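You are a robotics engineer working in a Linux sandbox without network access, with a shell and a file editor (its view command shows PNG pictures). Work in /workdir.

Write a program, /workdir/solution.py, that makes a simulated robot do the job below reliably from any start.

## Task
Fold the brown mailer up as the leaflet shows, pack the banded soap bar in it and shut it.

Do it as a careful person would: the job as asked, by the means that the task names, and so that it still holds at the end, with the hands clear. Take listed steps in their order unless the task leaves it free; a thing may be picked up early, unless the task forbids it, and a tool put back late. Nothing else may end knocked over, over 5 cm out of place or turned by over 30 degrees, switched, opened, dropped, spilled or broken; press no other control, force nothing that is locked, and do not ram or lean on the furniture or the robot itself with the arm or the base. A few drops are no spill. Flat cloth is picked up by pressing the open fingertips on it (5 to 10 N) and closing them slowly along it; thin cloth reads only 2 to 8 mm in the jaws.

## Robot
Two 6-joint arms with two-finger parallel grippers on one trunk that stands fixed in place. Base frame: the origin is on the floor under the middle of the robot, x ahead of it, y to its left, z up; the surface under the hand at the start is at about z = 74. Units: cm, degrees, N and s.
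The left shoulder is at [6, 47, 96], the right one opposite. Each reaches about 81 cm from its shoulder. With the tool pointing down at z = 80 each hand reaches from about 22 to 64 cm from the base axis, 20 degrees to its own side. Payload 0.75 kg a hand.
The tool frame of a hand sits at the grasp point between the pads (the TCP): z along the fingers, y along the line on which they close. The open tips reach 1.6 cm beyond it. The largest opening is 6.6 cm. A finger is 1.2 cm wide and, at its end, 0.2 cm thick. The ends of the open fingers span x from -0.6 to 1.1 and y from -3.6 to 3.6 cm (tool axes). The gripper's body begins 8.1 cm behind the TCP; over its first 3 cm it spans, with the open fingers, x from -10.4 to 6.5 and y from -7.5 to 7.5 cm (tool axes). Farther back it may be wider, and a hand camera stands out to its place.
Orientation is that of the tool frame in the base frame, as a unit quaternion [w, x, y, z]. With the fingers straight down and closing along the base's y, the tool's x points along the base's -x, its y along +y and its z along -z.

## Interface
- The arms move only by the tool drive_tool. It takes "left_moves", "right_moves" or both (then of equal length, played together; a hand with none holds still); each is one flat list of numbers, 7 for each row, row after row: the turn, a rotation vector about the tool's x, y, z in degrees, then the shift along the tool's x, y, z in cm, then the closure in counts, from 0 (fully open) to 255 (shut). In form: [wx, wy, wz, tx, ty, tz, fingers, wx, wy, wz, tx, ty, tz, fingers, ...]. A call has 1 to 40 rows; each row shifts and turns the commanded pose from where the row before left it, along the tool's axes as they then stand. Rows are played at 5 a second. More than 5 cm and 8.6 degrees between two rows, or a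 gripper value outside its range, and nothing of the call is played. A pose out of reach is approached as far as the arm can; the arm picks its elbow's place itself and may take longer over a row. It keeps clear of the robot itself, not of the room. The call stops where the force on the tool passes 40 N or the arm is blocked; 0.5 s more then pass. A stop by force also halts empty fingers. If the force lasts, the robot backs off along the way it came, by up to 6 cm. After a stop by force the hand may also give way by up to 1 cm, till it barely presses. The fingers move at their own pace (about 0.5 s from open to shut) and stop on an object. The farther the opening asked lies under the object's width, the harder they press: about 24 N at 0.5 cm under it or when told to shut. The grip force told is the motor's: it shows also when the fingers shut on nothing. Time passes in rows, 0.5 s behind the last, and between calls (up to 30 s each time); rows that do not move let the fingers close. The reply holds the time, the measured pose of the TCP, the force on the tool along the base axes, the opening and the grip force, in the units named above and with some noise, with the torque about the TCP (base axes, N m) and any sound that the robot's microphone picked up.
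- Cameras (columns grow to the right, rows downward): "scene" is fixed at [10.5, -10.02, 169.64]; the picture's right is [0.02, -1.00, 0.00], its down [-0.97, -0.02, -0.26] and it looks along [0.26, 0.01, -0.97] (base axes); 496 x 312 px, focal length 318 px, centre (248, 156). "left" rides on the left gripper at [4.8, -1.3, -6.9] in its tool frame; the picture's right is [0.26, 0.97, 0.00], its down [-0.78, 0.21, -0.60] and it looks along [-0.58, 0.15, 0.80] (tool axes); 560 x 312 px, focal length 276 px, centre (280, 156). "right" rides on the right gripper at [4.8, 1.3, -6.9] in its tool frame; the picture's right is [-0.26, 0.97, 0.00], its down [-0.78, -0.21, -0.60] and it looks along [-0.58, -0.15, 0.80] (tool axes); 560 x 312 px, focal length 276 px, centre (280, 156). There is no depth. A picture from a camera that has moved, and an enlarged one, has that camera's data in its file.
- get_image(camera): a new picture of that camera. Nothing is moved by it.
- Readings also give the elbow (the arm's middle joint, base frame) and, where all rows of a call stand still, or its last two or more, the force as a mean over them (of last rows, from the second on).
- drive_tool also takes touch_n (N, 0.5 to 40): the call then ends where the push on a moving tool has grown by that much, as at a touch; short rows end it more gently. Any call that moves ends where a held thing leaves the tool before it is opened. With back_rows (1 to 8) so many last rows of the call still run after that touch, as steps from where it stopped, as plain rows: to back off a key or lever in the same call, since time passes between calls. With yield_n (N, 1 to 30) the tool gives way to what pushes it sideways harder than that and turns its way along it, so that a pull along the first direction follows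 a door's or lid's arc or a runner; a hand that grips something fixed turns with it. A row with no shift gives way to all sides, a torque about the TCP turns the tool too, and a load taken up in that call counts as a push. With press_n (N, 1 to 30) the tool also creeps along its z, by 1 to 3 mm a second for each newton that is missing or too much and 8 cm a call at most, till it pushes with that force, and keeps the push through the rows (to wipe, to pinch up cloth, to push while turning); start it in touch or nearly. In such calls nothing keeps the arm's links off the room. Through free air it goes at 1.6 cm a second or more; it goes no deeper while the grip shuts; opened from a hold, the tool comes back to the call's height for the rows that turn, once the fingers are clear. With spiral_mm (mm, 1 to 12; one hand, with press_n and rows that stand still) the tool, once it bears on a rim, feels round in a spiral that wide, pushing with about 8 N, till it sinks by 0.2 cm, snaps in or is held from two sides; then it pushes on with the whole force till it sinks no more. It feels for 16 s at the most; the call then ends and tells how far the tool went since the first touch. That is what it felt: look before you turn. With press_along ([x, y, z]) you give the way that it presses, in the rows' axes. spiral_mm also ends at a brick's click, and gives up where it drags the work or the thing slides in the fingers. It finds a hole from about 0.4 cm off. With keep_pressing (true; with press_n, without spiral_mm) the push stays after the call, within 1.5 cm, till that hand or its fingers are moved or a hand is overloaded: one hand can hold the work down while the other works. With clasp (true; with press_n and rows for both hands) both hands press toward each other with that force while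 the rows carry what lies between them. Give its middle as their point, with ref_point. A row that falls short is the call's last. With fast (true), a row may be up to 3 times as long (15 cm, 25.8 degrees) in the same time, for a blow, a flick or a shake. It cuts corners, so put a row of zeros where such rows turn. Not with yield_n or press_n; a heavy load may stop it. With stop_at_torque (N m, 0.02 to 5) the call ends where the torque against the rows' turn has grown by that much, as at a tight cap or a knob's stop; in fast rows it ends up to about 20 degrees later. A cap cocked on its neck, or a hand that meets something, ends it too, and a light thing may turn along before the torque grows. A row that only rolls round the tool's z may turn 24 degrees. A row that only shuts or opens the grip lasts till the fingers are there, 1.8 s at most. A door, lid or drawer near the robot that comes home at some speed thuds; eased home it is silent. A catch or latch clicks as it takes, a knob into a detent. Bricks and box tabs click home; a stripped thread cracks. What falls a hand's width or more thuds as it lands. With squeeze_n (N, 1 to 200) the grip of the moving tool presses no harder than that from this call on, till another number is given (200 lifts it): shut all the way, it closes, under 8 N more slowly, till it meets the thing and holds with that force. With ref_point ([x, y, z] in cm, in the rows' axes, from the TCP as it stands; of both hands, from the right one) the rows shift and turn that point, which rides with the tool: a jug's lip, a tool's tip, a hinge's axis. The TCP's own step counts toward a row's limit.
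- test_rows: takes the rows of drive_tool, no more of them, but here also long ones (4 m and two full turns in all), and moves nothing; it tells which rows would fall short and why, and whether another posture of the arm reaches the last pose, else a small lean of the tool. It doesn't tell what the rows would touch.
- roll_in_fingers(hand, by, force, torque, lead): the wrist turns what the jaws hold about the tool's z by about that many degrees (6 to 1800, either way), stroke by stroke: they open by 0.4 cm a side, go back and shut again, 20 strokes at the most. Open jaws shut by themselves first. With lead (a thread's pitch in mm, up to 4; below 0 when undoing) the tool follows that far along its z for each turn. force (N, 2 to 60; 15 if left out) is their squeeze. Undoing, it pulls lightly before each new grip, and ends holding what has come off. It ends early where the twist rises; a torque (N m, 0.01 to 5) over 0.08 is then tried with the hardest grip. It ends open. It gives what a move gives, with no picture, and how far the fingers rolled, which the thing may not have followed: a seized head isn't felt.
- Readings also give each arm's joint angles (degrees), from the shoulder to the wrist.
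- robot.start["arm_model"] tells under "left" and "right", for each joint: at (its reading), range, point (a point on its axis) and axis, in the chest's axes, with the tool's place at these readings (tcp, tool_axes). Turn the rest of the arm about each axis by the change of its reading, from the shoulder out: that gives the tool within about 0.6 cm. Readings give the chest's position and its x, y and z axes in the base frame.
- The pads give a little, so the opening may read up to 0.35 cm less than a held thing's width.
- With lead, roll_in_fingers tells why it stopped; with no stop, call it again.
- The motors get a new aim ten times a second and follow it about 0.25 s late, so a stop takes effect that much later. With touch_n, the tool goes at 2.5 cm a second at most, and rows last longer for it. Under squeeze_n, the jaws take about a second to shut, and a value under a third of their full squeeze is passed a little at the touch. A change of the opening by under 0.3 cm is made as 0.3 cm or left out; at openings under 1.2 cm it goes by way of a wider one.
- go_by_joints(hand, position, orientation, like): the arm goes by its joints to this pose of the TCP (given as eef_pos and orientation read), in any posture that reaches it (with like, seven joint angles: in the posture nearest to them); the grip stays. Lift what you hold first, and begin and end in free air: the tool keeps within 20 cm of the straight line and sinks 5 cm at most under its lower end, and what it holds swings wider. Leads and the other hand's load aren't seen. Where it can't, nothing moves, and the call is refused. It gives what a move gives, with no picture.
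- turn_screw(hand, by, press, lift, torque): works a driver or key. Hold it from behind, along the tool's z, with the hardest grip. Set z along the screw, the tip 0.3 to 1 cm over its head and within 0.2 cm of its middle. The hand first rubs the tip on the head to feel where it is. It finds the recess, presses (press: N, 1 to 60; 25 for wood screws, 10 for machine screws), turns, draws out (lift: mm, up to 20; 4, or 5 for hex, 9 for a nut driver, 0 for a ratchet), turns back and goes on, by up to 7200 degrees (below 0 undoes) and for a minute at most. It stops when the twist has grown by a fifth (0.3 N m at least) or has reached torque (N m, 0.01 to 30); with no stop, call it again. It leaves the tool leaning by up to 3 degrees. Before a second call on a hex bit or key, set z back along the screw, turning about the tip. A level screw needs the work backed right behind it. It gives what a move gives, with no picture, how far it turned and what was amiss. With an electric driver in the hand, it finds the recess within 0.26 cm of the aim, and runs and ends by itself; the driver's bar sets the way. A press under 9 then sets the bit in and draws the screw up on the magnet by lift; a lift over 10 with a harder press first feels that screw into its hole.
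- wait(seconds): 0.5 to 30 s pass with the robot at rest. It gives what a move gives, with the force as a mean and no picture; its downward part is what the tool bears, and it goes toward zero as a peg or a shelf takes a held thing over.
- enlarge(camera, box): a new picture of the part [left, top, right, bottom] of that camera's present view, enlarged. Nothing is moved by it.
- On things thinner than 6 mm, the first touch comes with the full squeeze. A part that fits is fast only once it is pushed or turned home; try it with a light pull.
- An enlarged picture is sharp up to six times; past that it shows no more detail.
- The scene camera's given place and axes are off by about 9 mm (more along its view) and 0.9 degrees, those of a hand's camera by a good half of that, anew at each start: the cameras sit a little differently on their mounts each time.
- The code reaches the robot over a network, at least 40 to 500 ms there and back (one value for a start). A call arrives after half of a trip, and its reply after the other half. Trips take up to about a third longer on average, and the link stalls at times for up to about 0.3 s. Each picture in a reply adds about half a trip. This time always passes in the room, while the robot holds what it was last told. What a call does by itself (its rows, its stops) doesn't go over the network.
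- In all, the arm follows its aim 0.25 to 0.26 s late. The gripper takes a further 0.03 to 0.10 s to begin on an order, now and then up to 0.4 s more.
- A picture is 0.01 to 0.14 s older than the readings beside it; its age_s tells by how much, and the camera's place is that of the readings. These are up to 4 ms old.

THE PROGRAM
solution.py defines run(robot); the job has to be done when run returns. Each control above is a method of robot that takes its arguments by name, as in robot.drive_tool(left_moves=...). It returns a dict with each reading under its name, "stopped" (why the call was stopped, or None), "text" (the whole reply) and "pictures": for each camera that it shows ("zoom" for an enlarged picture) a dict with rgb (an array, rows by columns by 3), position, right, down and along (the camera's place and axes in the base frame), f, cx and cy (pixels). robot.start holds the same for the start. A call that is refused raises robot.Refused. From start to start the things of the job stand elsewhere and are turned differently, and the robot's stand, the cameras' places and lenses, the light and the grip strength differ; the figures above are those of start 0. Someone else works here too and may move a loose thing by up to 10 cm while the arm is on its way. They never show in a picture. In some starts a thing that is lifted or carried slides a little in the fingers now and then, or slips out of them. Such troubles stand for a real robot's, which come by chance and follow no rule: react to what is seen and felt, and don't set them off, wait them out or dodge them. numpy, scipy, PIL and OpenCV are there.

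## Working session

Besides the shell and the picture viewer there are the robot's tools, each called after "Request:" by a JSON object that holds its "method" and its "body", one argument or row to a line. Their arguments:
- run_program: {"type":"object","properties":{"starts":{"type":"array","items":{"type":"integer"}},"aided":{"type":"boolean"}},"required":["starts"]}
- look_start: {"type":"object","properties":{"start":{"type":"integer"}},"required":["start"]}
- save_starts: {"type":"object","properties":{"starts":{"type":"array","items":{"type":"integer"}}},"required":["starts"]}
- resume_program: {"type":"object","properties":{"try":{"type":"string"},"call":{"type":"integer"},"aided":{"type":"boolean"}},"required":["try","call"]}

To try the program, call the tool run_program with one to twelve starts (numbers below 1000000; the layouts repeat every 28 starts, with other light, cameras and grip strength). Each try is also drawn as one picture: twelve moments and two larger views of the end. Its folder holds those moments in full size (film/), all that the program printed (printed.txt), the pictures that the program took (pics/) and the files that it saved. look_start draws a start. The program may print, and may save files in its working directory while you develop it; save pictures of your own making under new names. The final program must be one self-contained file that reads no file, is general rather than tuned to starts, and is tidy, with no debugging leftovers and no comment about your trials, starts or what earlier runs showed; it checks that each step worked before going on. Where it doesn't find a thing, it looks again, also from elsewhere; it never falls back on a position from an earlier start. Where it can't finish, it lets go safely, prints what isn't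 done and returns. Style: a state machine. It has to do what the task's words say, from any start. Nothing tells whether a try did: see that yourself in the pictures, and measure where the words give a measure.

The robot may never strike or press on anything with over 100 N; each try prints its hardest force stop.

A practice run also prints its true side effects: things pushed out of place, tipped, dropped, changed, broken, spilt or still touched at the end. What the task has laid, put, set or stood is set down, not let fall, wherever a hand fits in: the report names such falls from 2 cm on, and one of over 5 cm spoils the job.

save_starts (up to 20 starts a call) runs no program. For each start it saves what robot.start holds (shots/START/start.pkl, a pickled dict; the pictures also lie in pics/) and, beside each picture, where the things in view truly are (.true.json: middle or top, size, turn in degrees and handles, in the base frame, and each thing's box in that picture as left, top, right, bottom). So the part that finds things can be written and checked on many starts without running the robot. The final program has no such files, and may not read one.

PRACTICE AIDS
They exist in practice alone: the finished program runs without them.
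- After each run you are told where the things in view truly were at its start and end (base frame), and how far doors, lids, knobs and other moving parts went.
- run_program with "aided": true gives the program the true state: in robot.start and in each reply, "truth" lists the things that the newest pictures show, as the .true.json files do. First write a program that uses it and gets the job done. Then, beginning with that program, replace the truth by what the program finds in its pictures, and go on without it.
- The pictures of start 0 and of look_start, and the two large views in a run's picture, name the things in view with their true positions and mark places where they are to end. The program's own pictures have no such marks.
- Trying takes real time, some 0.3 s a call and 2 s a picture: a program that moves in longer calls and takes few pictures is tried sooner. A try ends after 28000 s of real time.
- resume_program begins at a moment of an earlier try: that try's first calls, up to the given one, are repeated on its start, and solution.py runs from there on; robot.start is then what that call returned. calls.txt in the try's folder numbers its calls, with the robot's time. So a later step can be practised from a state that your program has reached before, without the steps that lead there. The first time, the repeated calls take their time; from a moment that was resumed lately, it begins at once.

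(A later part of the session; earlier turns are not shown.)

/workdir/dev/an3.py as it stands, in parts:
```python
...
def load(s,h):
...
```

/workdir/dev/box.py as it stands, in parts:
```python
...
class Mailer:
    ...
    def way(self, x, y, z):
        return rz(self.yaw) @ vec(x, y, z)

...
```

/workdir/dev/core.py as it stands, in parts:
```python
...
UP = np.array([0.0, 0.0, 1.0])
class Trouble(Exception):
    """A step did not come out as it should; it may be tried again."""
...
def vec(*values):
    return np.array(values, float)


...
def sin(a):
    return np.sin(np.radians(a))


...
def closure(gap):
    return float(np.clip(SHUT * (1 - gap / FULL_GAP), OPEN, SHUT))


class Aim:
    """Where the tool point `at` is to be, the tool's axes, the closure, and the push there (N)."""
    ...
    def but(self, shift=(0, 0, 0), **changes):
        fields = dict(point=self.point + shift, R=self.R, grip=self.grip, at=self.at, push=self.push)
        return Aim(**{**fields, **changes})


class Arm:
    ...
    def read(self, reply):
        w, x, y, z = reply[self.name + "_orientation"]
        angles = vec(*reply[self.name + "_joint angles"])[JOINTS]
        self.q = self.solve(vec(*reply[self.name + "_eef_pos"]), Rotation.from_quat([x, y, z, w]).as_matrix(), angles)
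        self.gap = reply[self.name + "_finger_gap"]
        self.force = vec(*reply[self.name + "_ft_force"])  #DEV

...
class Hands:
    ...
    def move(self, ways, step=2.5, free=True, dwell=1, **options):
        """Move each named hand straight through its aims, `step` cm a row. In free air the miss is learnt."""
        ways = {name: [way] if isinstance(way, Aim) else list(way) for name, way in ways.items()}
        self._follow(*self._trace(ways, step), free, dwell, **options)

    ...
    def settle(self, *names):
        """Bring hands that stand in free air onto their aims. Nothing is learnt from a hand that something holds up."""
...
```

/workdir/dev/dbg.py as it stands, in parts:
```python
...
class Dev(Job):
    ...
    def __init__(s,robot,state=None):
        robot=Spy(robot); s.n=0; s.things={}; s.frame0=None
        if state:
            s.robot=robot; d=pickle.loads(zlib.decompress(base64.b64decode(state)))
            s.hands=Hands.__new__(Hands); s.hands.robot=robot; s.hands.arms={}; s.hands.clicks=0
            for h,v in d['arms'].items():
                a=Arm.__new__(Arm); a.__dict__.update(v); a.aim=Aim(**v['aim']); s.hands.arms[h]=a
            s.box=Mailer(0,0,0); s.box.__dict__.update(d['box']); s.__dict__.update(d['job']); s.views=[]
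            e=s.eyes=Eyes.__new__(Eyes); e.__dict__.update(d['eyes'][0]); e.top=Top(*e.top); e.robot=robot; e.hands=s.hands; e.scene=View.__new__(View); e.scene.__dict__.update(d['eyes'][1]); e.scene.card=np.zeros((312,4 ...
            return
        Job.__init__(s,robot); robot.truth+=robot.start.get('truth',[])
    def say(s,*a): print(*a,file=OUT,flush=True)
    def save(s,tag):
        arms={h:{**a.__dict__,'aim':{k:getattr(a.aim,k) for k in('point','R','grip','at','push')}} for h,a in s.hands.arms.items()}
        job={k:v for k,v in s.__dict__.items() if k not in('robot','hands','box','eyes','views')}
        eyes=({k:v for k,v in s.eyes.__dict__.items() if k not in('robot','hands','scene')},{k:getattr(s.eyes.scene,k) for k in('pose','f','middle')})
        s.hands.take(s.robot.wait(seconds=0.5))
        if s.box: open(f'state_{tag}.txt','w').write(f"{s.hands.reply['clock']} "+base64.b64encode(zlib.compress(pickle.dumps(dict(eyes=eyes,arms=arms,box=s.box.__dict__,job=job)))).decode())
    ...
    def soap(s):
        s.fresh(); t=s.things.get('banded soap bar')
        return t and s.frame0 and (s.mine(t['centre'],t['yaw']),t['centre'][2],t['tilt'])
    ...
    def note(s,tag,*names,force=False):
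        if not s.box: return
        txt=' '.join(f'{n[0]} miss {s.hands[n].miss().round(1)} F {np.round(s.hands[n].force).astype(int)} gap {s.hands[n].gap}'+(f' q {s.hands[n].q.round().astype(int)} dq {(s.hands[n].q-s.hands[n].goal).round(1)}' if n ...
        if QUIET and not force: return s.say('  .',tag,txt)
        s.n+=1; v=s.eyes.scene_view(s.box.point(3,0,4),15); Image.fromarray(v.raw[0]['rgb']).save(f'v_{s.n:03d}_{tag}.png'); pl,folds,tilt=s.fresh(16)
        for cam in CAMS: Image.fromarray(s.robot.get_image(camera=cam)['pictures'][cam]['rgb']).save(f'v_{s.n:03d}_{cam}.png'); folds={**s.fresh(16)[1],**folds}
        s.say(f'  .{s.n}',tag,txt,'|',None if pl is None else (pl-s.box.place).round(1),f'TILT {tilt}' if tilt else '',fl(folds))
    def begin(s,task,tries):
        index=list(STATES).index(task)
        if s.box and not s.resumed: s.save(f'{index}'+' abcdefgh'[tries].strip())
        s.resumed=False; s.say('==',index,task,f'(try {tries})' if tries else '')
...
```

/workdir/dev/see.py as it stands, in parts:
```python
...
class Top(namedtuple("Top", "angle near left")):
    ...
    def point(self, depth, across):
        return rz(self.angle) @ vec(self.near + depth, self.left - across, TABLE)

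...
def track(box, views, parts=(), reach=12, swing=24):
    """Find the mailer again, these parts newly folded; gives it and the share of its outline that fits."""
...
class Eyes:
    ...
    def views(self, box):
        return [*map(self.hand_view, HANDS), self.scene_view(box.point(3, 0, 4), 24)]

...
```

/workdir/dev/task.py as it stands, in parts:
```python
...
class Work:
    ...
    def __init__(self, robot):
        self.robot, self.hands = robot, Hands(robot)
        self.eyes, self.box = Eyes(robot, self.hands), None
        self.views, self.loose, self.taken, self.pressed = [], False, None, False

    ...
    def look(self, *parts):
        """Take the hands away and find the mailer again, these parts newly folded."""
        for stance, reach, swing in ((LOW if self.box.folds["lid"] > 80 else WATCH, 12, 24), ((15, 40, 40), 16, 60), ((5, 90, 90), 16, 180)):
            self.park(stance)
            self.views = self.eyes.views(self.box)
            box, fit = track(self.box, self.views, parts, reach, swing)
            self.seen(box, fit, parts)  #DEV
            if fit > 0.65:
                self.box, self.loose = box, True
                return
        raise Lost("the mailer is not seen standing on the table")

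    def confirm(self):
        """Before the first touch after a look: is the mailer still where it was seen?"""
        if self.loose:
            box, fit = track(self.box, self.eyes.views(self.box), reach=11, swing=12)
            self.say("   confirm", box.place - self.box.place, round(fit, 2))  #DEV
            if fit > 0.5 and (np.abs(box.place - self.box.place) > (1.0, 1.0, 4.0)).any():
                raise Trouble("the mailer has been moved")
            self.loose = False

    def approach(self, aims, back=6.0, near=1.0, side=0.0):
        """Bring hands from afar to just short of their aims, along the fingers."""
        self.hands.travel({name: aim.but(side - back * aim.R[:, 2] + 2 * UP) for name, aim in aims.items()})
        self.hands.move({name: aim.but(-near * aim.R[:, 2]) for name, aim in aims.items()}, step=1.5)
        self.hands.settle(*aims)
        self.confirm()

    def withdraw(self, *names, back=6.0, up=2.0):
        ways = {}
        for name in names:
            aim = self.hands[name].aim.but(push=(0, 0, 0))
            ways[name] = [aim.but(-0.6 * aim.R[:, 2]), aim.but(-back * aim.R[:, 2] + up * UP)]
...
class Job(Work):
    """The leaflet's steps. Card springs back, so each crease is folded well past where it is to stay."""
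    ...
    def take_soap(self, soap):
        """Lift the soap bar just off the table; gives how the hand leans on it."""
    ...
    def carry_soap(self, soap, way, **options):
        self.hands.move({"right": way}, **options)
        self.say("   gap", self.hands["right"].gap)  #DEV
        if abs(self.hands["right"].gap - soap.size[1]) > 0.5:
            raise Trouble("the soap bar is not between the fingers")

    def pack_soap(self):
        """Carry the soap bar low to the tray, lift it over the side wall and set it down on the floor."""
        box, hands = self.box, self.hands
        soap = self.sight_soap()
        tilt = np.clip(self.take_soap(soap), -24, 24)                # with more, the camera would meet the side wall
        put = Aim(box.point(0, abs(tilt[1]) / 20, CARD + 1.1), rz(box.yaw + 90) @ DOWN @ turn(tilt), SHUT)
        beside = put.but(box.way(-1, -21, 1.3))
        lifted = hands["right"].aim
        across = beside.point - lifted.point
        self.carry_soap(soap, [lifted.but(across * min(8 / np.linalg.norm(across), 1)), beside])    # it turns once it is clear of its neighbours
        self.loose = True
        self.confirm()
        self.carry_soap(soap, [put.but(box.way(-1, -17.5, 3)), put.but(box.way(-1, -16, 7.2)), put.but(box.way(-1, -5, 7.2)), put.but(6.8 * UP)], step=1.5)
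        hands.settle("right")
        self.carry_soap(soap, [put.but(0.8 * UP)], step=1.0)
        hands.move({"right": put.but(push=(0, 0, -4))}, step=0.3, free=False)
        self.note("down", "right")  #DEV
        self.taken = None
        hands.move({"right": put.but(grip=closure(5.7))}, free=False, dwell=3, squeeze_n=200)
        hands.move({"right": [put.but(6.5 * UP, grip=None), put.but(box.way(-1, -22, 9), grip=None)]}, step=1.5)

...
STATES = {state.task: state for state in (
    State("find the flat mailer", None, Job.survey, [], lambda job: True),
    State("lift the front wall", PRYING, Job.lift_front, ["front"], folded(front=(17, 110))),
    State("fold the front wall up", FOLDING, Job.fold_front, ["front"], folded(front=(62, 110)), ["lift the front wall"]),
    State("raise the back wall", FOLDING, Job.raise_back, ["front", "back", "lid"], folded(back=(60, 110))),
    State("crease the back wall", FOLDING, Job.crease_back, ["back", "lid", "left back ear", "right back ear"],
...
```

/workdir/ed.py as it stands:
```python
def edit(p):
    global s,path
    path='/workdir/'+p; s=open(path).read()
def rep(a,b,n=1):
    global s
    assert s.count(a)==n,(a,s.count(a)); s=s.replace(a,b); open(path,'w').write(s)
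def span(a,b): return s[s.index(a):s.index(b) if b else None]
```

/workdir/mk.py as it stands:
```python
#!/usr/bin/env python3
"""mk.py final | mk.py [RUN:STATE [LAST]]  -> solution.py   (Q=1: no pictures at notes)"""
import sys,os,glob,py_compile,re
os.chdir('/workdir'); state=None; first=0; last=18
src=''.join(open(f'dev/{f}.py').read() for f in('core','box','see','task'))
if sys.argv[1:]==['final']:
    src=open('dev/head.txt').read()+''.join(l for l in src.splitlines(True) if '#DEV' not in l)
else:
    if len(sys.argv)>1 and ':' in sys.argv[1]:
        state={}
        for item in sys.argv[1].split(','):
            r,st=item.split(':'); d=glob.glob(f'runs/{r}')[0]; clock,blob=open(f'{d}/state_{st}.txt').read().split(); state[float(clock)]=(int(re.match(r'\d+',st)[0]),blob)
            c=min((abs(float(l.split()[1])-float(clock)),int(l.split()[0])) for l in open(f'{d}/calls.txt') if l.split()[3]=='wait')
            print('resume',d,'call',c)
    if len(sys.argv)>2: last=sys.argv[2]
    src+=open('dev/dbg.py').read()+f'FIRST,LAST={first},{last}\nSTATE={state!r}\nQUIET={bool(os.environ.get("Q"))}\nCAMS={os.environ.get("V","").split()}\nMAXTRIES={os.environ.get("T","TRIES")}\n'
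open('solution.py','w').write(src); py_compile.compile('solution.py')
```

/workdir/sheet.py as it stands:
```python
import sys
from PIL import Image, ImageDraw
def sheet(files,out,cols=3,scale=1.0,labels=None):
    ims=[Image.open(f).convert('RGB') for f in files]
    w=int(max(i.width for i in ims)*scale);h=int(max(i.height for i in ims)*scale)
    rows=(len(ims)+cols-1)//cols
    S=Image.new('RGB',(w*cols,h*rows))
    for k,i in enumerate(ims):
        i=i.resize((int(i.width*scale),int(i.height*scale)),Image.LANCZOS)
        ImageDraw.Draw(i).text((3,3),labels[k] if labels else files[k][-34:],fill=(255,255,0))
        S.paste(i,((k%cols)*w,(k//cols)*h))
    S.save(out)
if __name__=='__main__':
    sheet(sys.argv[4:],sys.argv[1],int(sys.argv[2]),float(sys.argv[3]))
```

```bash
cd /workdir && grep -E '^\[|TROUBLE|try|RESULT|END|gap 5|soap|ear' runs/125_*/out.txt | grep -v bear | sed -E 's/ q \[[^]]*\] dq \[[^]]*\]//g' | cut -c1-170
```

```text
== 5 fold the left ears in 
[16] look 381s [40.4  6.7  7.8] fit 0.96 back=88 front=80 Lbe=-22 lid=7 Rbe=-21 | off [ 0.   0.  -0.1]  
  .17 left back ear l miss [ 0.  -0.1  0.1] F [ 0  0 -3] gap 0.0 | [-0.1 -0.2  0.1]  back=82 front=80 Lbe=141 lid=7 Rbe=-22
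  .18 left front ear l miss [-0.4 -0.4  0.1] F [-3  3 -1] gap 0.0 | [-0.1 -0.2  0.1]  back=82 front=74 Lbe=80 Lfe=146 lid=7 Rbe=-22
[19] look 472s [40.3  6.5  7.7] fit 0.98 back=81 front=74 Lbe=85 Lfe=88 lid=8 Rbe=-22 | off [ 0.   0.  -0.2]  
== 6 fold the right ears in 
  .20 right back ear r miss [ 0.2 -0.2 -0.3] F [ 0 -1 -1] gap 0.0 | [-0.  -0.   0.2]  back=80 front=74 Lbe=80 Lfe=84 lid=6 Rbe=142
  .21 right front ear r miss [-0.7  0.5  0.3] F [ 3  2 -1] gap 0.0 | [-0.  -0.   0.2]  back=80 front=72 Lbe=80 Lfe=84 lid=6 Rbe=81 Rfe=150
[22] look 551s [40.1  6.8  7.9] fit 0.98 back=80 front=72 Lbe=84 Lfe=84 lid=7 Rbe=89 Rfe=85 | off [0.  0.1 0. ]  Rbe+7
[25] look 606s [40.3  6.6  8.8] fit 0.97 back=80 front=80 Lbe=87 Lfe=80 Lo=46 Lt=4 lid=7 Rbe=90 Rfe=85 | off [-0.   0.  -0.1]  Lbe+6 Rbe+9
   !! 658.1 {'heard': 'click'}
[30] look 676s [40.3  6.3 -6.8] fit 0.91 back=89 front=89 lid=6 Rbe=85 Rfe=85 | off [-0.   0.   0.3]  
[33] look 731s [40.2  6.3 -7.5] fit 0.95 back=89 front=89 lid=6 Rbe=88 Rfe=85 Ro=47 Rt=5 | off [0.1 0.  0.6]  
   !! 769.4 {'heard': 'click'}
[37] look 786s [39.8  6.3 -8.5] fit 0.96 back=89 front=89 lid=7 | off [0.  0.  0.6]  
[39] look 833s [36.   8.6 -8.7] fit 0.95 back=89 front=89 lid=-42 | off [0.  0.1 0.5]  
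== 12 pack the soap bar 
   soap Soap(centre=array([ 64.57, -11.74,  74.  ]), yaw=52.64329012884224, size=array([10.5,  5.1,  3. ]), miss=0.09426127324183106) (array([  64.25,  -11.85, -128.13]),
   gap 5.07
   gap 5.07
   gap 5.07
   gap 5.03
  .40 down r miss [-0.2 -0.3 -0.6] F [ 3  5 -4] gap 5.03 | [ 3.9 15.3 -7.5]  back=89 front=89 lid=-40
[41] look 882s [ 39.9  24.  -16.1] fit 0.88 back=89 front=89 lid=-39 | off [-0.   0.1 -0. ]  
== 12 pack the soap bar (try 1)
   !! 900.7 {'heard': 'thud'}
[42] look 911s [36.2  8.7 -8.3] fit 0.94 back=89 front=89 lid=-39 | off [ 0.   0.1 -0.2]  
   soap None (array([ 39.72,  21.51, -84.13]), 2.5, 90)
   soap None (array([ 39.72,  21.51, -84.13]), 2.5, 90)
   soap None (array([ 39.72,  21.51, -84.13]), 2.5, 90)
   soap None (array([ 39.72,  21.51, -84.13]), 2.5, 90)
TROUBLE pack the soap bar the soap bar is not in sight
[44] look 936s [ 35.8   9.  -10.1] fit 0.95 back=89 front=89 lid=-39 | off [-0.  0. -0.]  
== 12 pack the soap bar (try 2)
   soap None (array([ 39.72,  21.51, -84.13]), 2.5, 90)
   soap None (array([ 39.72,  21.51, -84.13]), 2.5, 90)
   soap None (array([ 39.72,  21.51, -84.13]), 2.5, 90)
   soap None (array([ 39.72,  21.51, -84.13]), 2.5, 90)
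TROUBLE pack the soap bar the soap bar is not in sight
[46] look 963s [ 35.6   9.1 -10.7] fit 0.94 back=89 front=89 lid=-40 | off [-0.   0.   0.4]  
== 12 pack the soap bar (try 3)
   soap None (array([ 39.72,  21.51, -84.13]), 2.5, 90)
   soap None (array([ 39.72,  21.51, -84.13]), 2.5, 90)
   soap None (array([ 39.72,  21.51, -84.13]), 2.5, 90)
   soap None (array([ 39.72,  21.51, -84.13]), 2.5, 90)
TROUBLE pack the soap bar the soap bar is not in sight
[48] look 990s [ 35.4   9.3 -11.9] fit 0.97 back=89 front=89 lid=-40 | off [0.  0.1 0.2]  
== 12 pack the soap bar (try 4)
[49] look 1018s [36.   8.7 -8.3] fit 0.94 back=89 front=89 lid=-39 | off [ 0.   0.  -0.2]  
   soap None (array([ 39.72,  21.51, -84.13]), 2.5, 90)
   soap None (array([ 39.72,  21.51, -84.13]), 2.5, 90)
   soap None (array([ 39.72,  21.51, -84.13]), 2.5, 90)
   soap None (array([ 39.72,  21.51, -84.13]), 2.5, 90)
TROUBLE pack the soap bar the soap bar is not in sight
[51] look 1044s [35.8  8.8 -7.4] fit 0.95 back=89 front=89 lid=-41 | off [ 0.   0.  -0.3]  
== 12 pack the soap bar (try 5)
   soap None (array([ 39.72,  21.51, -84.13]), 2.5, 90)
   soap None (array([ 39.72,  21.51, -84.13]), 2.5, 90)
   soap None (array([ 39.72,  21.51, -84.13]), 2.5, 90)
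   soap None (array([ 39.72,  21.51, -84.13]), 2.5, 90)
TROUBLE pack the soap bar the soap bar is not in sight
[53] look 1070s [35.8  8.8 -7.5] fit 0.94 back=89 front=89 lid=-41 | off [-0.   0.1 -0.3]  
== 12 pack the soap bar (try 6)
   soap None (array([ 39.72,  21.51, -84.13]), 2.5, 90)
   soap None (array([ 39.72,  21.51, -84.13]), 2.5, 90)
   soap None (array([ 39.72,  21.51, -84.13]), 2.5, 90)
   soap None (array([ 39.72,  21.51, -84.13]), 2.5, 90)
TROUBLE pack the soap bar the soap bar is not in sight
[55] look 1097s [35.8  8.8 -7.5] fit 0.95 back=89 front=89 lid=-40 | off [ 0.   0.1 -0.3]  
RESULT 12 1097s
```

```bash
cd /workdir && ls runs/125_start111/pics | tail -80 | head -5; grep -n -E " (85[0-9]|86[0-9]|87[0-9])\.[0-9]" runs/125_start111/calls.txt | cut -c1-110 | head -30; ls runs/125_start111/ | grep -E "v_04|v_039"
```

```text
595_right.json
595_right.png
597_right.json
597_right.png
599_right.json
455:455 850.2 s drive_tool
456:456 852.4 s drive_tool
457:457 853.8 s drive_tool
458:458 857.5 s drive_tool
459:459 857.6 s get_image
460:460 857.7 s get_image
461:461 857.8 s enlarge
462:462 863.1 s drive_tool
463:463 864.3 s drive_tool
464:464 865.4 s drive_tool
465:465 866.6 s drive_tool
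466:466 867.9 s drive_tool
467:467 869.0 s drive_tool
468:468 871.8 s drive_tool
469:469 873.3 s drive_tool
470:470 873.4 s enlarge
471:471 875.1 s drive_tool
v_040_down.png
v_043_trouble.png
v_045_trouble.png
v_047_trouble.png
```

View /workdir/runs/125_start111/v_040_down.png

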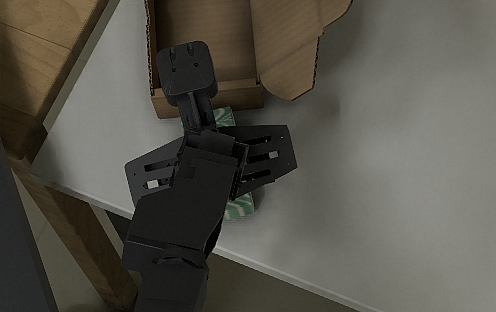

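```bash
cd /workdir && grep -h confirm runs/120_*/out.txt | awk '{print $NF}' | sort -n | head -12 | tr '\n' ' '; grep -h confirm runs/120_*/out.txt | wc -l; grep -h -B1 -A1 " down r" runs/120_*/out.txt | grep -v gap\ 5..*$ | head -0; grep -h " down r" runs/120_*/out.txt | cut -c1-80; grep -h "soap Soap" runs/120_*/out.txt | sed -E 's/size=[^)]*\)//' | cut -c1-190
```

```text
0.62 0.69 0.73 0.74 0.75 0.75 0.75 0.75 0.76 0.76 0.76 0.76 240
  . down r miss [ 0.1 -0.1  0.1] F [2 2 0] gap 5.02
  . down r miss [0.  0.1 0.1] F [-6 -9  3] gap 5.02
  . down r miss [ 0.3 -0.1  0.4] F [ -5 -10   2] gap 5.04
  . down r miss [-0.1 -0.2 -0.2] F [ 1  4 -2] gap 5.04
  . down r miss [-0.2 -0.  -0. ] F [-6 -8  1] gap 5.04
  . down r miss [-0.1 -0.1  0. ] F [-4 -5  1] gap 5.04
  . down r miss [-0.2 -0.1 -0.1] F [-3 -6  0] gap 5.04
  . down r miss [-0.1 -0.1  0.1] F [-1 -4  2] gap 5.02
  . down r miss [-0.1 -0.2 -0.1] F [ -6 -11   1] gap 5.03
  . down r miss [-0.1 -0.3  0. ] F [-1 -1  0] gap 5.04
  . down r miss [-0.  -0.1  0. ] F [-2 -2  2] gap 5.03
   soap Soap(centre=array([ 36.01, -27.79,  74.  ]), yaw=24.003185809775786, , miss=0.0646887429934889) (array([ 35.7 , -27.79,  21.08]), 75.5, 0)
   soap Soap(centre=array([ 38.02, -27.8 ,  74.  ]), yaw=-23.878571670850505, , miss=0.08793525364349328) (array([ 38.13, -27.88, -23.78]), 75.5, 0)
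   soap Soap(centre=array([ 47.31, -29.54,  74.  ]), yaw=5.909448035049962, , miss=0.092017659850674) (array([ 47.4 , -29.39,   4.9 ]), 75.5, 0)
   soap Soap(centre=array([ 50.17, -23.52,  74.  ]), yaw=-6.578313959400475, , miss=0.10266588242956938) (array([ 49.62, -23.88, 174.13]), 75.5, 0)
   soap Soap(centre=array([ 39.87, -32.  ,  74.  ]), yaw=12.914682548918051, , miss=0.24670228983539022) (array([ 38.95, -31.86,  10.76]), 75.5, 0)
   soap Soap(centre=array([ 39.73, -31.89,  74.  ]), yaw=12.555900715726168, , miss=0.07110425917366714) (array([ 38.95, -31.86,  10.76]), 75.5, 0)
   soap Soap(centre=array([ 35.65, -32.85,  74.  ]), yaw=-10.683842598257684, , miss=0.030775307043644423) (array([ 35.8 , -32.78, 170.29]), 75.5, 0)
   soap Soap(centre=array([ 34.43, -24.13,  74.  ]), yaw=15.055375005002574, , miss=0.09286430775065563) (array([ 34.26, -24.19,  14.18]), 75.5, 0)
   soap Soap(centre=array([ 34.35, -24.13,  74.  ]), yaw=15.571028615372512, , miss=0.10458370921450895) (array([ 34.26, -24.19,  14.18]), 75.5, 0)
   soap Soap(centre=array([ 38.99, -31.16,  74.  ]), yaw=36.54186224044125, , miss=0.12413228489967551) (array([ 38.89, -31.11,  34.01]), 75.5, 0)
   soap Soap(centre=array([ 32.33, -23.28,  74.  ]), yaw=-12.924298209756557, , miss=0.19114156968761647) (array([ 32.24, -23.43, -12.27]), 75.5, 0)
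   soap Soap(centre=array([ 32.32, -23.24,  74.  ]), yaw=-13.022011739569734, , miss=0.11172162471419511) (array([ 32.24, -23.43, -12.27]), 75.5, 0)
   soap Soap(centre=array([ 29.52, -25.61,  74.  ]), yaw=-29.044665909314602, , miss=0.13165061486346305) (array([ 29.16, -25.56, -28.78]), 75.5, 0)
   soap Soap(centre=array([ 29.56, -25.55,  74.  ]), yaw=-28.667397985021694, , miss=0.1383231209759315) (array([ 29.16, -25.56, -28.78]), 75.5, 0)
   soap Soap(centre=array([ 63.08, -14.4 ,  74.  ]), yaw=26.335896512172383, , miss=0.11259727457880678) (array([ 62.98, -14.25,  24.19]), 75.5, 0)
```

```bash
cd /workdir && python3 - <<'EOF'
exec(open('/workdir/ed.py').read()); edit('dev/task.py')
rep(span('''    def confirm(self):''','''    def approach(self'''),'''    def confirm(self):
        """Is the mailer still where it was seen?"""
        box, fit = track(self.box, self.eyes.views(self.box), reach=11, swing=12)
        self.say("   confirm", box.place - self.box.place, round(fit, 2))  #DEV
        if fit < 0.45 or (np.abs(box.place - self.box.place) > (1.0, 1.0, 4.0)).any():
            raise Trouble("the mailer is not where it was")
        self.confirmed = True

''')
rep('''        """Bring hands from afar to just short of their aims, along the fingers."""''','''        """Bring hands from afar to just short of their aims, along the fingers; before the first touch, look once more."""''')
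rep('''        self.hands.settle(*aims)
        self.confirm()
''','''        self.hands.settle(*aims)
        if not self.confirmed:
            self.confirm()
''')
rep('self.views, self.loose, self.taken, self.pressed = [], False, None, False','self.views, self.confirmed, self.taken, self.pressed = [], True, None, False')
rep('self.box, self.loose = box, True','self.box, self.confirmed = box, False')
rep(span('''        tilt = np.clip(self.take_soap(soap)''','''        put = Aim(box.point(0, abs'''),'''        taken = self.take_soap(soap)
        tilt = np.clip(taken, -24, 24)                                           # with more, the camera would meet the side wall
        height = 7.6 + soap.size[0] / 2 * sin(np.linalg.norm(taken - tilt))      # a tipped bar hangs lower
''')
rep(span('''        self.loose = True
''','''        self.carry_soap(soap, [put.but(0.8 * UP)]'''),'''        self.confirm()
        self.carry_soap(soap, [put.but(box.way(-1, -18, 3)), put.but(box.way(-1, -17, height))], step=1.5)
        self.carry_soap(soap, [put.but(box.way(-1, -5, height)), put.but(height * UP)], step=1.5)
        hands.settle("right")
        self.confirm()
''')
assert 'loose' not in s
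edit('dev/dbg.py')
rep("s.__dict__.update(d['job']); s.views=[]","s.__dict__.update(d['job']); s.views=[]; s.confirmed=False")
EOF
./mk.py 125_start111:12,120_start60:12 12
```

```text
resume runs/125_start111 call (0.0, 444)
resume runs/120_start60 call (0.0, 414)
```

Request:
{"method": "resume_program", "body": {
  "try": "runs/125_start111",
  "call": 444,
  "aided": true
}}

```text
start 111: the program ran to its end; ended at 890 s after 42 calls; force stops 0; side effects: none; picture: runs/126_start111/film.png
truly, at the start (base frame, cm): brown mailer middle [39.6, 7.7, 74.1], turned -55.0 degrees; banded soap bar middle [64.4, -12.0, 75.5], turned -128.0 degrees; brown mailer inside top [40.0, 7.9, 74.3], turned -55.0 degrees; brown mailer left outer wall middle [33.0, 17.2, 74.1], turned to -0.0 degrees (shut 90.0, open 0.0); brown mailer left wall top middle [31.2, 19.8, 74.1], turned to -0.0 degrees (shut 90.0, open 0.0); brown mailer left front ear middle [27.1, 12.1, 74.1], turned to -0.0 degrees (shut 90.0, open 0.0); brown mailer left inner wall middle [29.5, 22.2, 74.1], turned to -0.0 degrees (shut 90.0, open 0.0); brown mailer left back ear middle [39.9, 20.9, 74.1], turned to 0.0 degrees (shut 90.0, open 0.0); brown mailer front wall middle [33.2, 3.2, 74.1], turned to 0.0 degrees (shut 90.0, open 0.0); brown mailer back wall middle [46.1, 12.2, 74.1], turned to -0.0 degrees (shut 90.0, open 0.0); brown mailer left lid wing middle [47.0, 24.6, 74.1], turned to 0.0 degrees (shut 90.0, open 0.0); brown mailer lid middle [52.5, 16.6, 74.1], turned to -0.0 degrees (shut 90.0, open 0.0); brown mailer right front ear middle [39.4, -5.5, 74.1], turned to -0.0 degrees (shut 90.0, open 0.0); brown mailer right outer wall middle [46.2, -1.8,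 74.1], turned to -0.0 degrees (shut 90.0, open 0.0); brown mailer right back ear middle [52.1, 3.3, 74.1], turned to 0.0 degrees (shut 90.0, open 0.0); brown mailer right wall top middle [48.0, -4.4, 74.1], turned to -0.0 degrees (shut 90.0, open 0.0)
truly, at the end (base frame, cm): brown mailer middle [36.1, 8.4, 74.1], turned -99.0 degrees; banded soap bar middle [36.5, 9.2, 75.8], turned -99.0 degrees; brown mailer inside top [36.5, 8.3, 74.3], turned -99.0 degrees; brown mailer right lid wing middle [43.2, -2.5, 83.4], turned to -0.0 degrees (shut 90.0, open 0.0); brown mailer left wall top middle [37.4, 16.8, 79.7], turned to 81.2 degrees (shut 90.0, open 0.0); brown mailer right wall top middle [34.8, 0.0, 79.7], turned to 81.1 degrees (shut 90.0, open 0.0); brown mailer left lid wing middle [46.1, 16.7, 83.4], turned to -0.0 degrees (shut 90.0, open 0.0); brown mailer left front ear middle [34.5, 17.3, 76.8], turned to 89.4 degrees (shut 90.0, open 0.0); brown mailer left outer wall middle [37.5, 17.1, 76.9], turned to 89.5 degrees (shut 90.0, open 0.0); brown mailer left inner wall middle [37.4, 16.4, 77.1], turned to 98.0 degrees (shut 90.0, open 0.0); brown mailer right outer wall middle [34.8, -0.4, 76.9], turned to 89.5 degrees (shut 90.0, open 0.0); brown mailer right inner wall middle [34.9, 0.3, 77.1], turned to 98.1 degrees (shut 90.0, open 0.0); brown mailer left back ear middle [40.3, 16.4, 76.8], turned to 89.4 degrees (shut 90.0, open 0.0); brown mailer tuck flap middle [49.5, 6.4, 88.9], turned to 0.7 degrees (shut 90.0, open 0.0); brown mailer lid middle [44.6, 7.1, 83.4], turned to -40.7 degrees (shut 90.0, open 0.0); brown mailer front wall middle [31.0, 9.2, 76.9], turned to 89.0 degrees (shut 90.0, open 0.0)
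truly, parts that move: brown mailer left outer wall turns from 90 (shut) to 0 (open) degrees: -0 at the start, -0 to 90.5 on the way, 89.5 at the end; brown mailer left wall top turns from 90 (shut) to 0 (open) degrees: -0 at the start, -0 to 97.9 on the way, 81.2 at the end; brown mailer left front ear turns from 90 (shut) to 0 (open) degrees: -0 at the start, -0.7 to 146.4 on the way, 89.4 at the end; brown mailer left inner wall turns from 90 (shut) to 0 (open) degrees: -0 at the start, -0 to 110.9 on the way, 98 at the end; brown mailer left back ear turns from 90 (shut) to 0 (open) degrees: 0 at the start, -21.6 to 140.6 on the way, 89.4 at the end; brown mailer front wall turns from 90 (shut) to 0 (open) degrees: 0 at the start, 0 to 89.6 on the way, 89 at the end; brown mailer back wall turns from 90 (shut) to 0 (open) degrees: -0 at the start, -0 to 91.6 on the way, 88.2 at the end; brown mailer left lid wing turns from 90 (shut) to 0 (open) degrees: 0 at the start, 0 to 0 on the way, -0 at the end
```

```bash
cd /workdir && cut -c1-170 runs/126_*/out.txt
```

```text
[40] look 836s [36.   8.6 -8.7] fit 0.95 back=89 front=89 lid=-42 | off [0.  0.1 0.4]  
== 12 pack the soap bar 
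   soap Soap(centre=array([ 64.56, -11.7 ,  74.  ]), yaw=52.56512645895708, size=array([10.5,  5.1,  3. ]), miss=0.08135154078756025) (array([  64.25,  -11.85, -128.13]),
   gap 5.07
   gap 5.07
   confirm [ 0.01 -0.04  0.05] 0.94
   gap 5.07
   gap 5.07
   confirm [-0.   -0.07 -0.02] 0.77
   gap 5.03
  .41 down r miss [ 0.2 -0.   0.2] F [-4 -8  1] gap 5.07 | [ 0.1  0.  -0.4]  back=89 front=89 lid=-42
[42] look 888s [36.   8.6 -8.7] fit 0.95 back=89 front=89 lid=-41 | off [0.  0.  0.4]  
RESULT 13 890s
```

```bash
cd /workdir && grep -l -E "been moved|not between" runs/*/out.txt | tr '\n' ' '; grep -h -E "TROUBLE" runs/*/out.txt | sed -E 's/[-0-9.]+//g' | cut -c1-110 | sort | uniq -c | sort -rn | head -14; ls -d runs/* | wc -l; grep -l "== 0 find" runs/*/out.txt | wc -l; grep -h "   survey" runs/*/out.txt | python3 -c "
import sys,re,numpy as np
for l in sys.stdin:
    v=[float(x) for x in re.findall(r'-?\d+\.?\d*',l)]
    if len(v)>=9 and np.hypot(v[3]-v[6],v[4]-v[7])>0.7: print(l.strip())"
```

```text
runs/081_start1/out.txt runs/081_start3/out.txt runs/085_start1/out.txt runs/085_start10/out.txt runs/097_start2/out.txt runs/097_start4/out.txt runs/100_start4/out.txt runs/102_start0/out.txt runs/106_start11/out.txt      17 TROUBLE lift the front wall stopped in row  (right hand): the force on the tool passed its limit at  N (the re
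     16 TROUBLE roll the left wall in the left tab did not click
      8 TROUBLE lift the front wall a pose was out of reach
      6 TROUBLE pack the soap bar the soap bar is not in sight
      6 TROUBLE crease the back wall the left hand does not reach [   ]
      4 TROUBLE shut the lid the mailer has been moved
      4 TROUBLE roll the left wall in the left wall is not between the fingers
      4 TROUBLE it found no way there; nothing moved
      4 TROUBLE find the flat mailer the views of the blank do not agree
      4 TROUBLE find the flat mailer the blank has been moved
      4 TROUBLE bring the lid forward the left hand does not reach [   ]
      3 TROUBLE roll the right wall in the right tab did not click
      3 TROUBLE roll the left wall in stopped in row  (left hand): the force on the tool passed its limit at  N (the r
      3 TROUBLE raise the back wall stopped in row  (left hand): the force on the tool passed its limit at  N (the rea
201
84
survey [39.66  5.56 15.73] [39.66  5.56 15.73] [39.76  4.85 16.52] 11
survey [39.66  5.56 15.73] [39.66  5.56 15.73] [39.76  4.85 16.53] 10
```

```bash
cd /workdir && python3 - <<'EOF'
exec(open('/workdir/ed.py').read()); edit('dev/dbg.py')
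rep('''    def begin(s,task,tries):
''','''    carried=0
    def carry_soap(s,soap,way,**o):
        s.carried+=1
        if FAULT and FAULT[0]=='slip' and s.carried==FAULT[1]:
            a=s.hands['right'].aim; mid=a.but((way[-1].point-a.point)*FAULT[2])
            s.hands.move({'right':mid},**o); s.hands.move({'right':mid.but(grip=closure(5.8))},dwell=4); s.hands.move({'right':mid},dwell=3); way=way[-1:]; s.note('slipped',force=True)
        Job.carry_soap(s,soap,way,**o)
    def begin(s,task,tries):
        if FAULT and FAULT[0]=='shift' and not tries and list(STATES).index(task) in FAULT[1]: s.box.centre+=vec(*FAULT[2],0); s.bring_to=lambda *a,**k:s.__dict__.pop('bring_to')
''')
rep("if k not in('robot','hands','box','eyes','views')}","if k not in('robot','hands','box','eyes','views','bring_to')}")
edit('mk.py')
rep('''MAXTRIES={os.environ.get("T","TRIES")}\\n\'''','''MAXTRIES={os.environ.get("T","TRIES")}\\nFAULT={os.environ.get("F")}\\n\'''')
EOF
T=3 F="('slip',4,0.4)" ./mk.py 120_start60:12 12
```

```text
resume runs/120_start60 call (0.0, 414)
```

Request:
{"method": "resume_program", "body": {
  "try": "runs/120_start60",
  "call": 414,
  "aided": true
}}

```text
start 60: the program ran to its end; ended at 1008 s after 70 calls; force stops 0; side effects: none; picture: runs/127_start60/film.png
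truly, at the start (base frame, cm): brown mailer middle [33.5, -5.3, 74.1], turned -74.0 degrees; banded soap bar middle [48.6, -24.6, 75.5], turned 178.0 degrees; brown mailer inside top [33.9, -5.2, 74.3], turned -74.0 degrees; guest soap middle [44.8, -37.0, 76.7], turned -93.0 degrees; brown mailer left outer wall middle [30.4, 5.8, 74.1], turned to -0.0 degrees (shut 90.0, open 0.0); brown mailer left back ear middle [38.1, 7.1, 74.1], turned to 0.0 degrees (shut 90.0, open 0.0); brown mailer left wall top middle [29.6, 8.8, 74.1], turned to -0.0 degrees (shut 90.0, open 0.0); brown mailer back wall middle [41.1, -3.2, 74.1], turned to -0.0 degrees (shut 90.0, open 0.0); brown mailer left inner wall middle [28.8, 11.7, 74.1], turned to -0.0 degrees (shut 90.0, open 0.0); brown mailer left front ear middle [23.2, 2.9, 74.1], turned to -0.0 degrees (shut 90.0, open 0.0); brown mailer left lid wing middle [46.1, 8.2, 74.1], turned to 0.0 degrees (shut 90.0, open 0.0); brown mailer front wall middle [25.9, -7.4, 74.1], turned to 0.0 degrees (shut 90.0, open 0.0); brown mailer lid middle [48.6, -1.2, 74.1], turned to -0.0 degrees (shut 90.0, open 0.0); brown mailer right inner wall middle [38.2, -22.4, 74.1], turned to -0.0 degrees (shut 90.0, open 0.0); brown mailer right wall top middle [37.4, -19.5, 74.1], turned to -0.0 degrees (shut 90.0, open 0.0); brown mailer right back ear middle [43.9, -13.6, 74.1], turned to 0.0 degrees (shut 90.0, open 0.0)
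truly, at the end (base frame, cm): brown mailer middle [32.1, -2.1, 74.1], turned -91.0 degrees; banded soap bar middle [32.0, -2.0, 75.8], turned 89.0 degrees; brown mailer inside top [32.5, -2.1, 74.3], turned -91.0 degrees; brown mailer right wall top middle [31.9, -10.6, 79.7], turned to 81.7 degrees (shut 90.0, open 0.0); brown mailer right lid wing middle [40.6, -12.0, 83.3], turned to 1.1 degrees (shut 90.0, open 0.0); brown mailer left wall top middle [32.2, 6.4, 79.7], turned to 80.1 degrees (shut 90.0, open 0.0); brown mailer left lid wing middle [41.0, 7.4, 83.3], turned to 0.0 degrees (shut 90.0, open 0.0); brown mailer right outer wall middle [31.9, -11.0, 76.9], turned to 89.5 degrees (shut 90.0, open 0.0); brown mailer right inner wall middle [31.9, -10.3, 77.1], turned to 97.5 degrees (shut 90.0, open 0.0); brown mailer left front ear middle [29.3, 6.5, 76.8], turned to 89.4 degrees (shut 90.0, open 0.0); brown mailer right back ear middle [34.9, -10.7, 76.8], turned to 89.4 degrees (shut 90.0, open 0.0); brown mailer left outer wall middle [32.2, 6.7, 76.9], turned to 89.6 degrees (shut 90.0, open 0.0); brown mailer left inner wall middle [32.2, 6.0, 77.1], turned to 99.1 degrees (shut 90.0, open 0.0); brown mailer left back ear middle [35.2, 6.3, 76.8], turned to 89.4 degrees (shut 90.0, open 0.0); brown mailer lid middle [40.8, -2.3, 83.3], turned to -42.9 degrees (shut 90.0, open 0.0); brown mailer tuck flap middle [45.8, -2.4, 88.6], turned to 1.0 degrees (shut 90.0, open 0.0)
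truly, parts that move: brown mailer left outer wall turns from 90 (shut) to 0 (open) degrees: -0 at the start, -0 to 90.5 on the way, 89.6 at the end; brown mailer left back ear turns from 90 (shut) to 0 (open) degrees: 0 at the start, -32.3 to 137.8 on the way, 89.4 at the end; brown mailer left wall top turns from 90 (shut) to 0 (open) degrees: -0 at the start, -0 to 95 on the way, 80.1 at the end; brown mailer back wall turns from 90 (shut) to 0 (open) degrees: -0 at the start, -0 to 149.3 on the way, 89.1 at the end; brown mailer left inner wall turns from 90 (shut) to 0 (open) degrees: -0 at the start, -0 to 111.3 on the way, 99.1 at the end; brown mailer left front ear turns from 90 (shut) to 0 (open) degrees: -0 at the start, -5.1 to 149.5 on the way, 89.4 at the end; brown mailer left lid wing turns from 90 (shut) to 0 (open) degrees: 0 at the start, 0 to 0 on the way, 0 at the end; brown mailer front wall turns from 90 (shut) to 0 (open) degrees: 0 at the start, 0 to 137.1 on the way, 89.1 at the end
pack the soap bar: the soap bar is not between the fingers
```

```bash
cd /workdir && cut -c1-190 runs/127_*/out.txt; python3 sheet.py /tmp/s.png 3 0.8 runs/127_*/v_*
```

```text
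[16] look 905s [32.3 -1.6 -0.5] fit 0.93 back=89 front=89 lid=-43 | off [ 0.  -0.   0.3]  
== 12 pack the soap bar 
   soap Soap(centre=array([ 50.16, -23.5 ,  74.  ]), yaw=-6.563774179270013, size=array([10.5,  5.1,  3. ]), miss=0.09313950403984782) (array([ 49.62, -23.88, 174.13]), 75.5, 0)
   gap 5.04
   gap 5.04
   confirm [ 0.11  0.16 -0.01] 0.87
   gap 5.04
  .17 slipped  | [ 0.1  0.1 -0.3]  back=89 front=89 lid=-43
   gap 0.0
TROUBLE pack the soap bar the soap bar is not between the fingers
  .18 trouble  | [ 0.1  0.1 -0.3]  back=89 front=89 lid=-43
[19] look 956s [32.3 -1.4 -0.4] fit 0.94 back=89 front=89 lid=-43 | off [-0.  -0.   0.5]  
== 12 pack the soap bar (try 1)
   soap Soap(centre=array([ 30.21, -22.61,  74.  ]), yaw=82.11343480356038, size=array([10.5,  5.1,  3. ]), miss=0.05543977872665347) (array([ 29.81, -22.52,  81.13]), 75.5, 180)
   gap 5.04
   gap 5.04
   confirm [ 0.08  0.11 -0.02] 0.87
   gap 5.04
   gap 5.04
   confirm [-0.02  0.04 -0.13] 0.8
   gap 5.04
  .20 down r miss [-0.1 -0.1 -0.2] F [-2 -2  0] gap 5.04 | [ 0.   0.  -0.5]  back=89 front=89 lid=-43
[21] look 1005s [32.3 -1.5 -0.4] fit 0.93 back=89 front=89 lid=-43 | off [-0.  -0.   0.4]  
RESULT 13 1008s
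```

View /tmp/s.png

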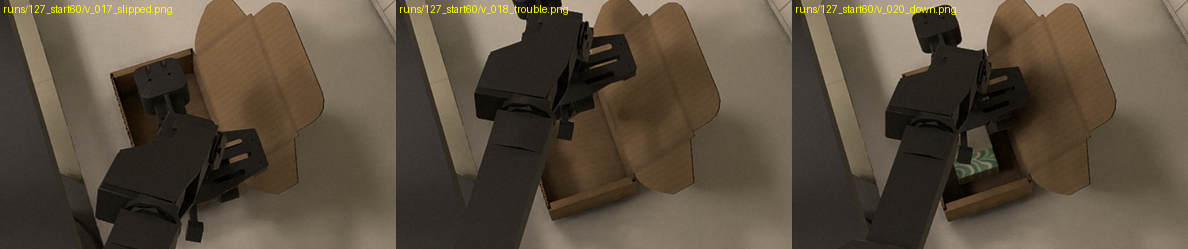

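```bash
cd /workdir && T=2 F="('slip',4,0.66)" ./mk.py 120_start60:12 12
```

```text
resume runs/120_start60 call (0.0, 414)
```

Request:
{"method": "resume_program", "body": {
  "try": "runs/120_start60",
  "call": 414,
  "aided": true
}}

```text
start 60: the program ran to its end; ended at 1007 s after 76 calls; force stops 0; side effects: banded soap bar was let fall 4 cm into its place; picture: runs/128_start60/film.png
truly, at the start (base frame, cm): brown mailer middle [33.5, -5.3, 74.1], turned -74.0 degrees; banded soap bar middle [48.6, -24.6, 75.5], turned 178.0 degrees; brown mailer inside top [33.9, -5.2, 74.3], turned -74.0 degrees; guest soap middle [44.8, -37.0, 76.7], turned -93.0 degrees; brown mailer left outer wall middle [30.4, 5.8, 74.1], turned to -0.0 degrees (shut 90.0, open 0.0); brown mailer left back ear middle [38.1, 7.1, 74.1], turned to 0.0 degrees (shut 90.0, open 0.0); brown mailer left wall top middle [29.6, 8.8, 74.1], turned to -0.0 degrees (shut 90.0, open 0.0); brown mailer back wall middle [41.1, -3.2, 74.1], turned to -0.0 degrees (shut 90.0, open 0.0); brown mailer left inner wall middle [28.8, 11.7, 74.1], turned to -0.0 degrees (shut 90.0, open 0.0); brown mailer left front ear middle [23.2, 2.9, 74.1], turned to -0.0 degrees (shut 90.0, open 0.0); brown mailer left lid wing middle [46.1, 8.2, 74.1], turned to 0.0 degrees (shut 90.0, open 0.0); brown mailer front wall middle [25.9, -7.4, 74.1], turned to 0.0 degrees (shut 90.0, open 0.0); brown mailer lid middle [48.6, -1.2, 74.1], turned to -0.0 degrees (shut 90.0, open 0.0); brown mailer right inner wall middle [38.2, -22.4, 74.1], turned to -0.0 degrees (shut 90.0, open 0.0); brown mailer right wall top middle [37.4, -19.5, 74.1], turned to -0.0 degrees (shut 90.0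, open 0.0); brown mailer right back ear middle [43.9, -13.6, 74.1], turned to 0.0 degrees (shut 90.0, open 0.0)
truly, at the end (base frame, cm): brown mailer middle [32.1, -2.2, 74.1], turned -91.0 degrees; banded soap bar middle [31.4, -7.5, 79.1], turned -91.0 degrees; brown mailer inside top [32.5, -2.2, 74.3], turned -91.0 degrees; brown mailer right wall top middle [31.9, -10.7, 79.7], turned to 81.4 degrees (shut 90.0, open 0.0); brown mailer right lid wing middle [40.6, -12.0, 83.3], turned to 1.1 degrees (shut 90.0, open 0.0); brown mailer left wall top middle [32.2, 6.3, 79.7], turned to 80.1 degrees (shut 90.0, open 0.0); brown mailer left lid wing middle [41.0, 7.3, 83.3], turned to 0.0 degrees (shut 90.0, open 0.0); brown mailer right outer wall middle [31.9, -11.0, 76.9], turned to 89.5 degrees (shut 90.0, open 0.0); brown mailer right inner wall middle [31.9, -10.3, 77.1], turned to 97.8 degrees (shut 90.0, open 0.0); brown mailer left front ear middle [29.3, 6.4, 76.8], turned to 89.4 degrees (shut 90.0, open 0.0); brown mailer left outer wall middle [32.2, 6.7, 76.9], turned to 89.6 degrees (shut 90.0, open 0.0); brown mailer left inner wall middle [32.2, 6.0, 77.1], turned to 99.1 degrees (shut 90.0, open 0.0); brown mailer left back ear middle [35.2, 6.3, 76.8], turned to 89.4 degrees (shut 90.0, open 0.0); brown mailer lid middle [40.7, -2.4, 83.3], turned to -43.0 degrees (shut 90.0, open 0.0); brown mailer tuck flap middle [45.8, -2.5, 88.6], turned to 1.0 degrees (shut 90.0, open 0.0); brown mailer front wall middle [26.9, -2.1, 76.9], turned to 89.0 degrees (shut 90.0, open 0.0)
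truly, parts that move: brown mailer left outer wall turns from 90 (shut) to 0 (open) degrees: -0 at the start, -0 to 89.6 on the way, 89.6 at the end; brown mailer left back ear turns from 90 (shut) to 0 (open) degrees: 0 at the start, 0 to 89.4 on the way, 89.4 at the end; brown mailer left wall top turns from 90 (shut) to 0 (open) degrees: -0 at the start, -0 to 80.1 on the way, 80.1 at the end; brown mailer back wall turns from 90 (shut) to 0 (open) degrees: -0 at the start, -0 to 89.1 on the way, 89.1 at the end; brown mailer left inner wall turns from 90 (shut) to 0 (open) degrees: -0 at the start, -0 to 99.1 on the way, 99.1 at the end; brown mailer left front ear turns from 90 (shut) to 0 (open) degrees: -0 at the start, -0 to 89.4 on the way, 89.4 at the end; brown mailer left lid wing turns from 90 (shut) to 0 (open) degrees: 0 at the start, 0 to 0 on the way, 0 at the end; brown mailer front wall turns from 90 (shut) to 0 (open) degrees: 0 at the start, 0 to 89 on the way, 89 at the end
pack the soap bar: the soap bar is not between the fingers
pack the soap bar: the soap bar is not in sight
```

```bash
cd /workdir && cut -c1-190 runs/128_*/out.txt; python3 - <<'EOF'
import pickle,glob,numpy as np
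from PIL import Image
f=sorted(glob.glob('/workdir/runs/128_*/look_*.pkl'))[1]; d=pickle.load(open(f,'rb'))
ims=[Image.fromarray(v[0]['rgb']) for v in d['views']]
W=sum(i.width for i in ims); o=Image.new('RGB',(W,312)); x=0
for i in ims: o.paste(i,(x,0)); x+=i.width
o.resize((int(W*.75),234)).save('/tmp/s.png')
EOF
```

```text
[16] look 905s [32.3 -1.6 -0.6] fit 0.94 back=89 front=89 lid=-43 | off [ 0.  -0.   0.3]  
== 12 pack the soap bar 
   soap Soap(centre=array([ 50.15, -23.51,  74.  ]), yaw=-6.7041818730385785, size=array([10.5,  5.1,  3. ]), miss=0.12582611644409686) (array([ 49.62, -23.88, 174.13]), 75.5, 0)
   gap 5.04
   gap 5.04
   confirm [0.12 0.16 0.01] 0.87
   gap 5.04
  .17 slipped  | [ 0.1  0.  -0.3]  back=89 front=89 lid=-43
   gap 0.0
TROUBLE pack the soap bar the soap bar is not between the fingers
  .18 trouble  | [ 0.1  0.  -0.3]  back=89 front=89 lid=-43
[19] look 959s [32.3 -1.5 -0.5] fit 0.90 back=89 front=89 lid=-43 | off [-0.1 -0.   0.3]  
== 12 pack the soap bar (try 1)
   soap Soap(centre=array([33.42, -7.88, 74.  ]), yaw=-75.97417548405724, size=array([10.5,  5.1,  3. ]), miss=0.36765569757088407) (array([ 31.68,  -6.82, -90.87]), 79.1, 45)
   soap Soap(centre=array([33.78, -7.4 , 74.  ]), yaw=-73.32287403279446, size=array([10.5,  5.1,  3. ]), miss=0.7221460105877722) (array([ 31.68,  -6.82, -90.87]), 79.1, 45)
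   soap Soap(centre=array([33.62, -7.56, 74.  ]), yaw=-74.32068179164776, size=array([10.5,  5.1,  3. ]), miss=0.6024015145164968) (array([ 31.68,  -6.82, -90.87]), 79.1, 45)
   soap None (array([ 31.68,  -6.82, -90.87]), 79.1, 45)
   soap Soap(centre=array([37.52, -6.95, 74.  ]), yaw=-11.816458652465371, size=array([10.5,  5.1,  3. ]), miss=0.5020588729925144) (array([ 31.68,  -6.82, -90.87]), 79.1, 45)
   soap Soap(centre=array([33.32, -7.97, 74.  ]), yaw=-89.99223853025433, size=array([10.5,  5.1,  3. ]), miss=0.2958384151472968) (array([ 31.68,  -6.82, -90.87]), 79.1, 45)
   soap Soap(centre=array([33.77, -7.43, 74.  ]), yaw=-73.3218166739947, size=array([10.5,  5.1,  3. ]), miss=0.6960102189728902) (array([ 31.68,  -6.82, -90.87]), 79.1, 45)
   soap None (array([ 31.68,  -6.82, -90.87]), 79.1, 45)
   soap Soap(centre=array([39.68, -6.72, 74.  ]), yaw=30.813206912200627, size=array([10.5,  5.1,  3. ]), miss=1.859133236648267) (array([ 31.68,  -6.82, -90.87]), 79.1, 45)
   soap Soap(centre=array([33.4 , -8.31, 74.  ]), yaw=78.07253837775275, size=array([10.5,  5.1,  3. ]), miss=0.48632495177192736) (array([ 31.68,  -6.82, -90.87]), 79.1, 45)
   soap Soap(centre=array([33.76, -7.33, 74.  ]), yaw=-71.02171116422033, size=array([10.5,  5.1,  3. ]), miss=0.7162334784546852) (array([ 31.68,  -6.82, -90.87]), 79.1, 45)
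TROUBLE pack the soap bar the soap bar is not in sight
  .20 trouble  | [ 0.1  0.  -0.3]  back=89 front=89 lid=-43
[21] look 1006s [32.3 -1.5 -0.5] fit 0.88 back=89 front=89 lid=-43 | off [-0.  -0.   0.4]  
RESULT 12 1006s
```

View /tmp/s.png

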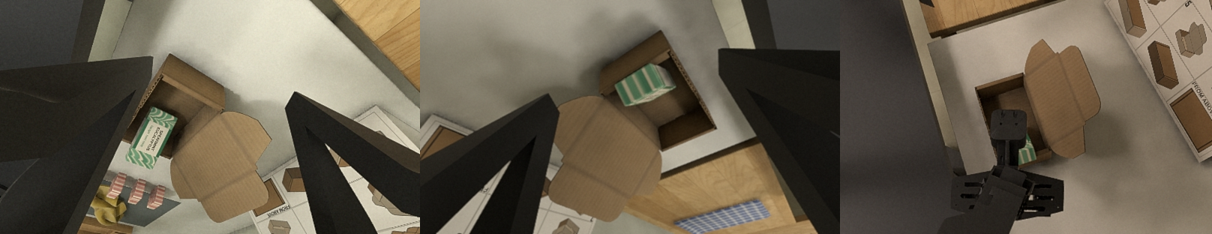

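```bash
cd /workdir && Q=1 F="('shift',(1,2,3,5,7,9,11,13,15,17,18),(4,-6))" ./mk.py 120_start81:1
```

```text
resume runs/120_start81 call (0.0, 60)
```

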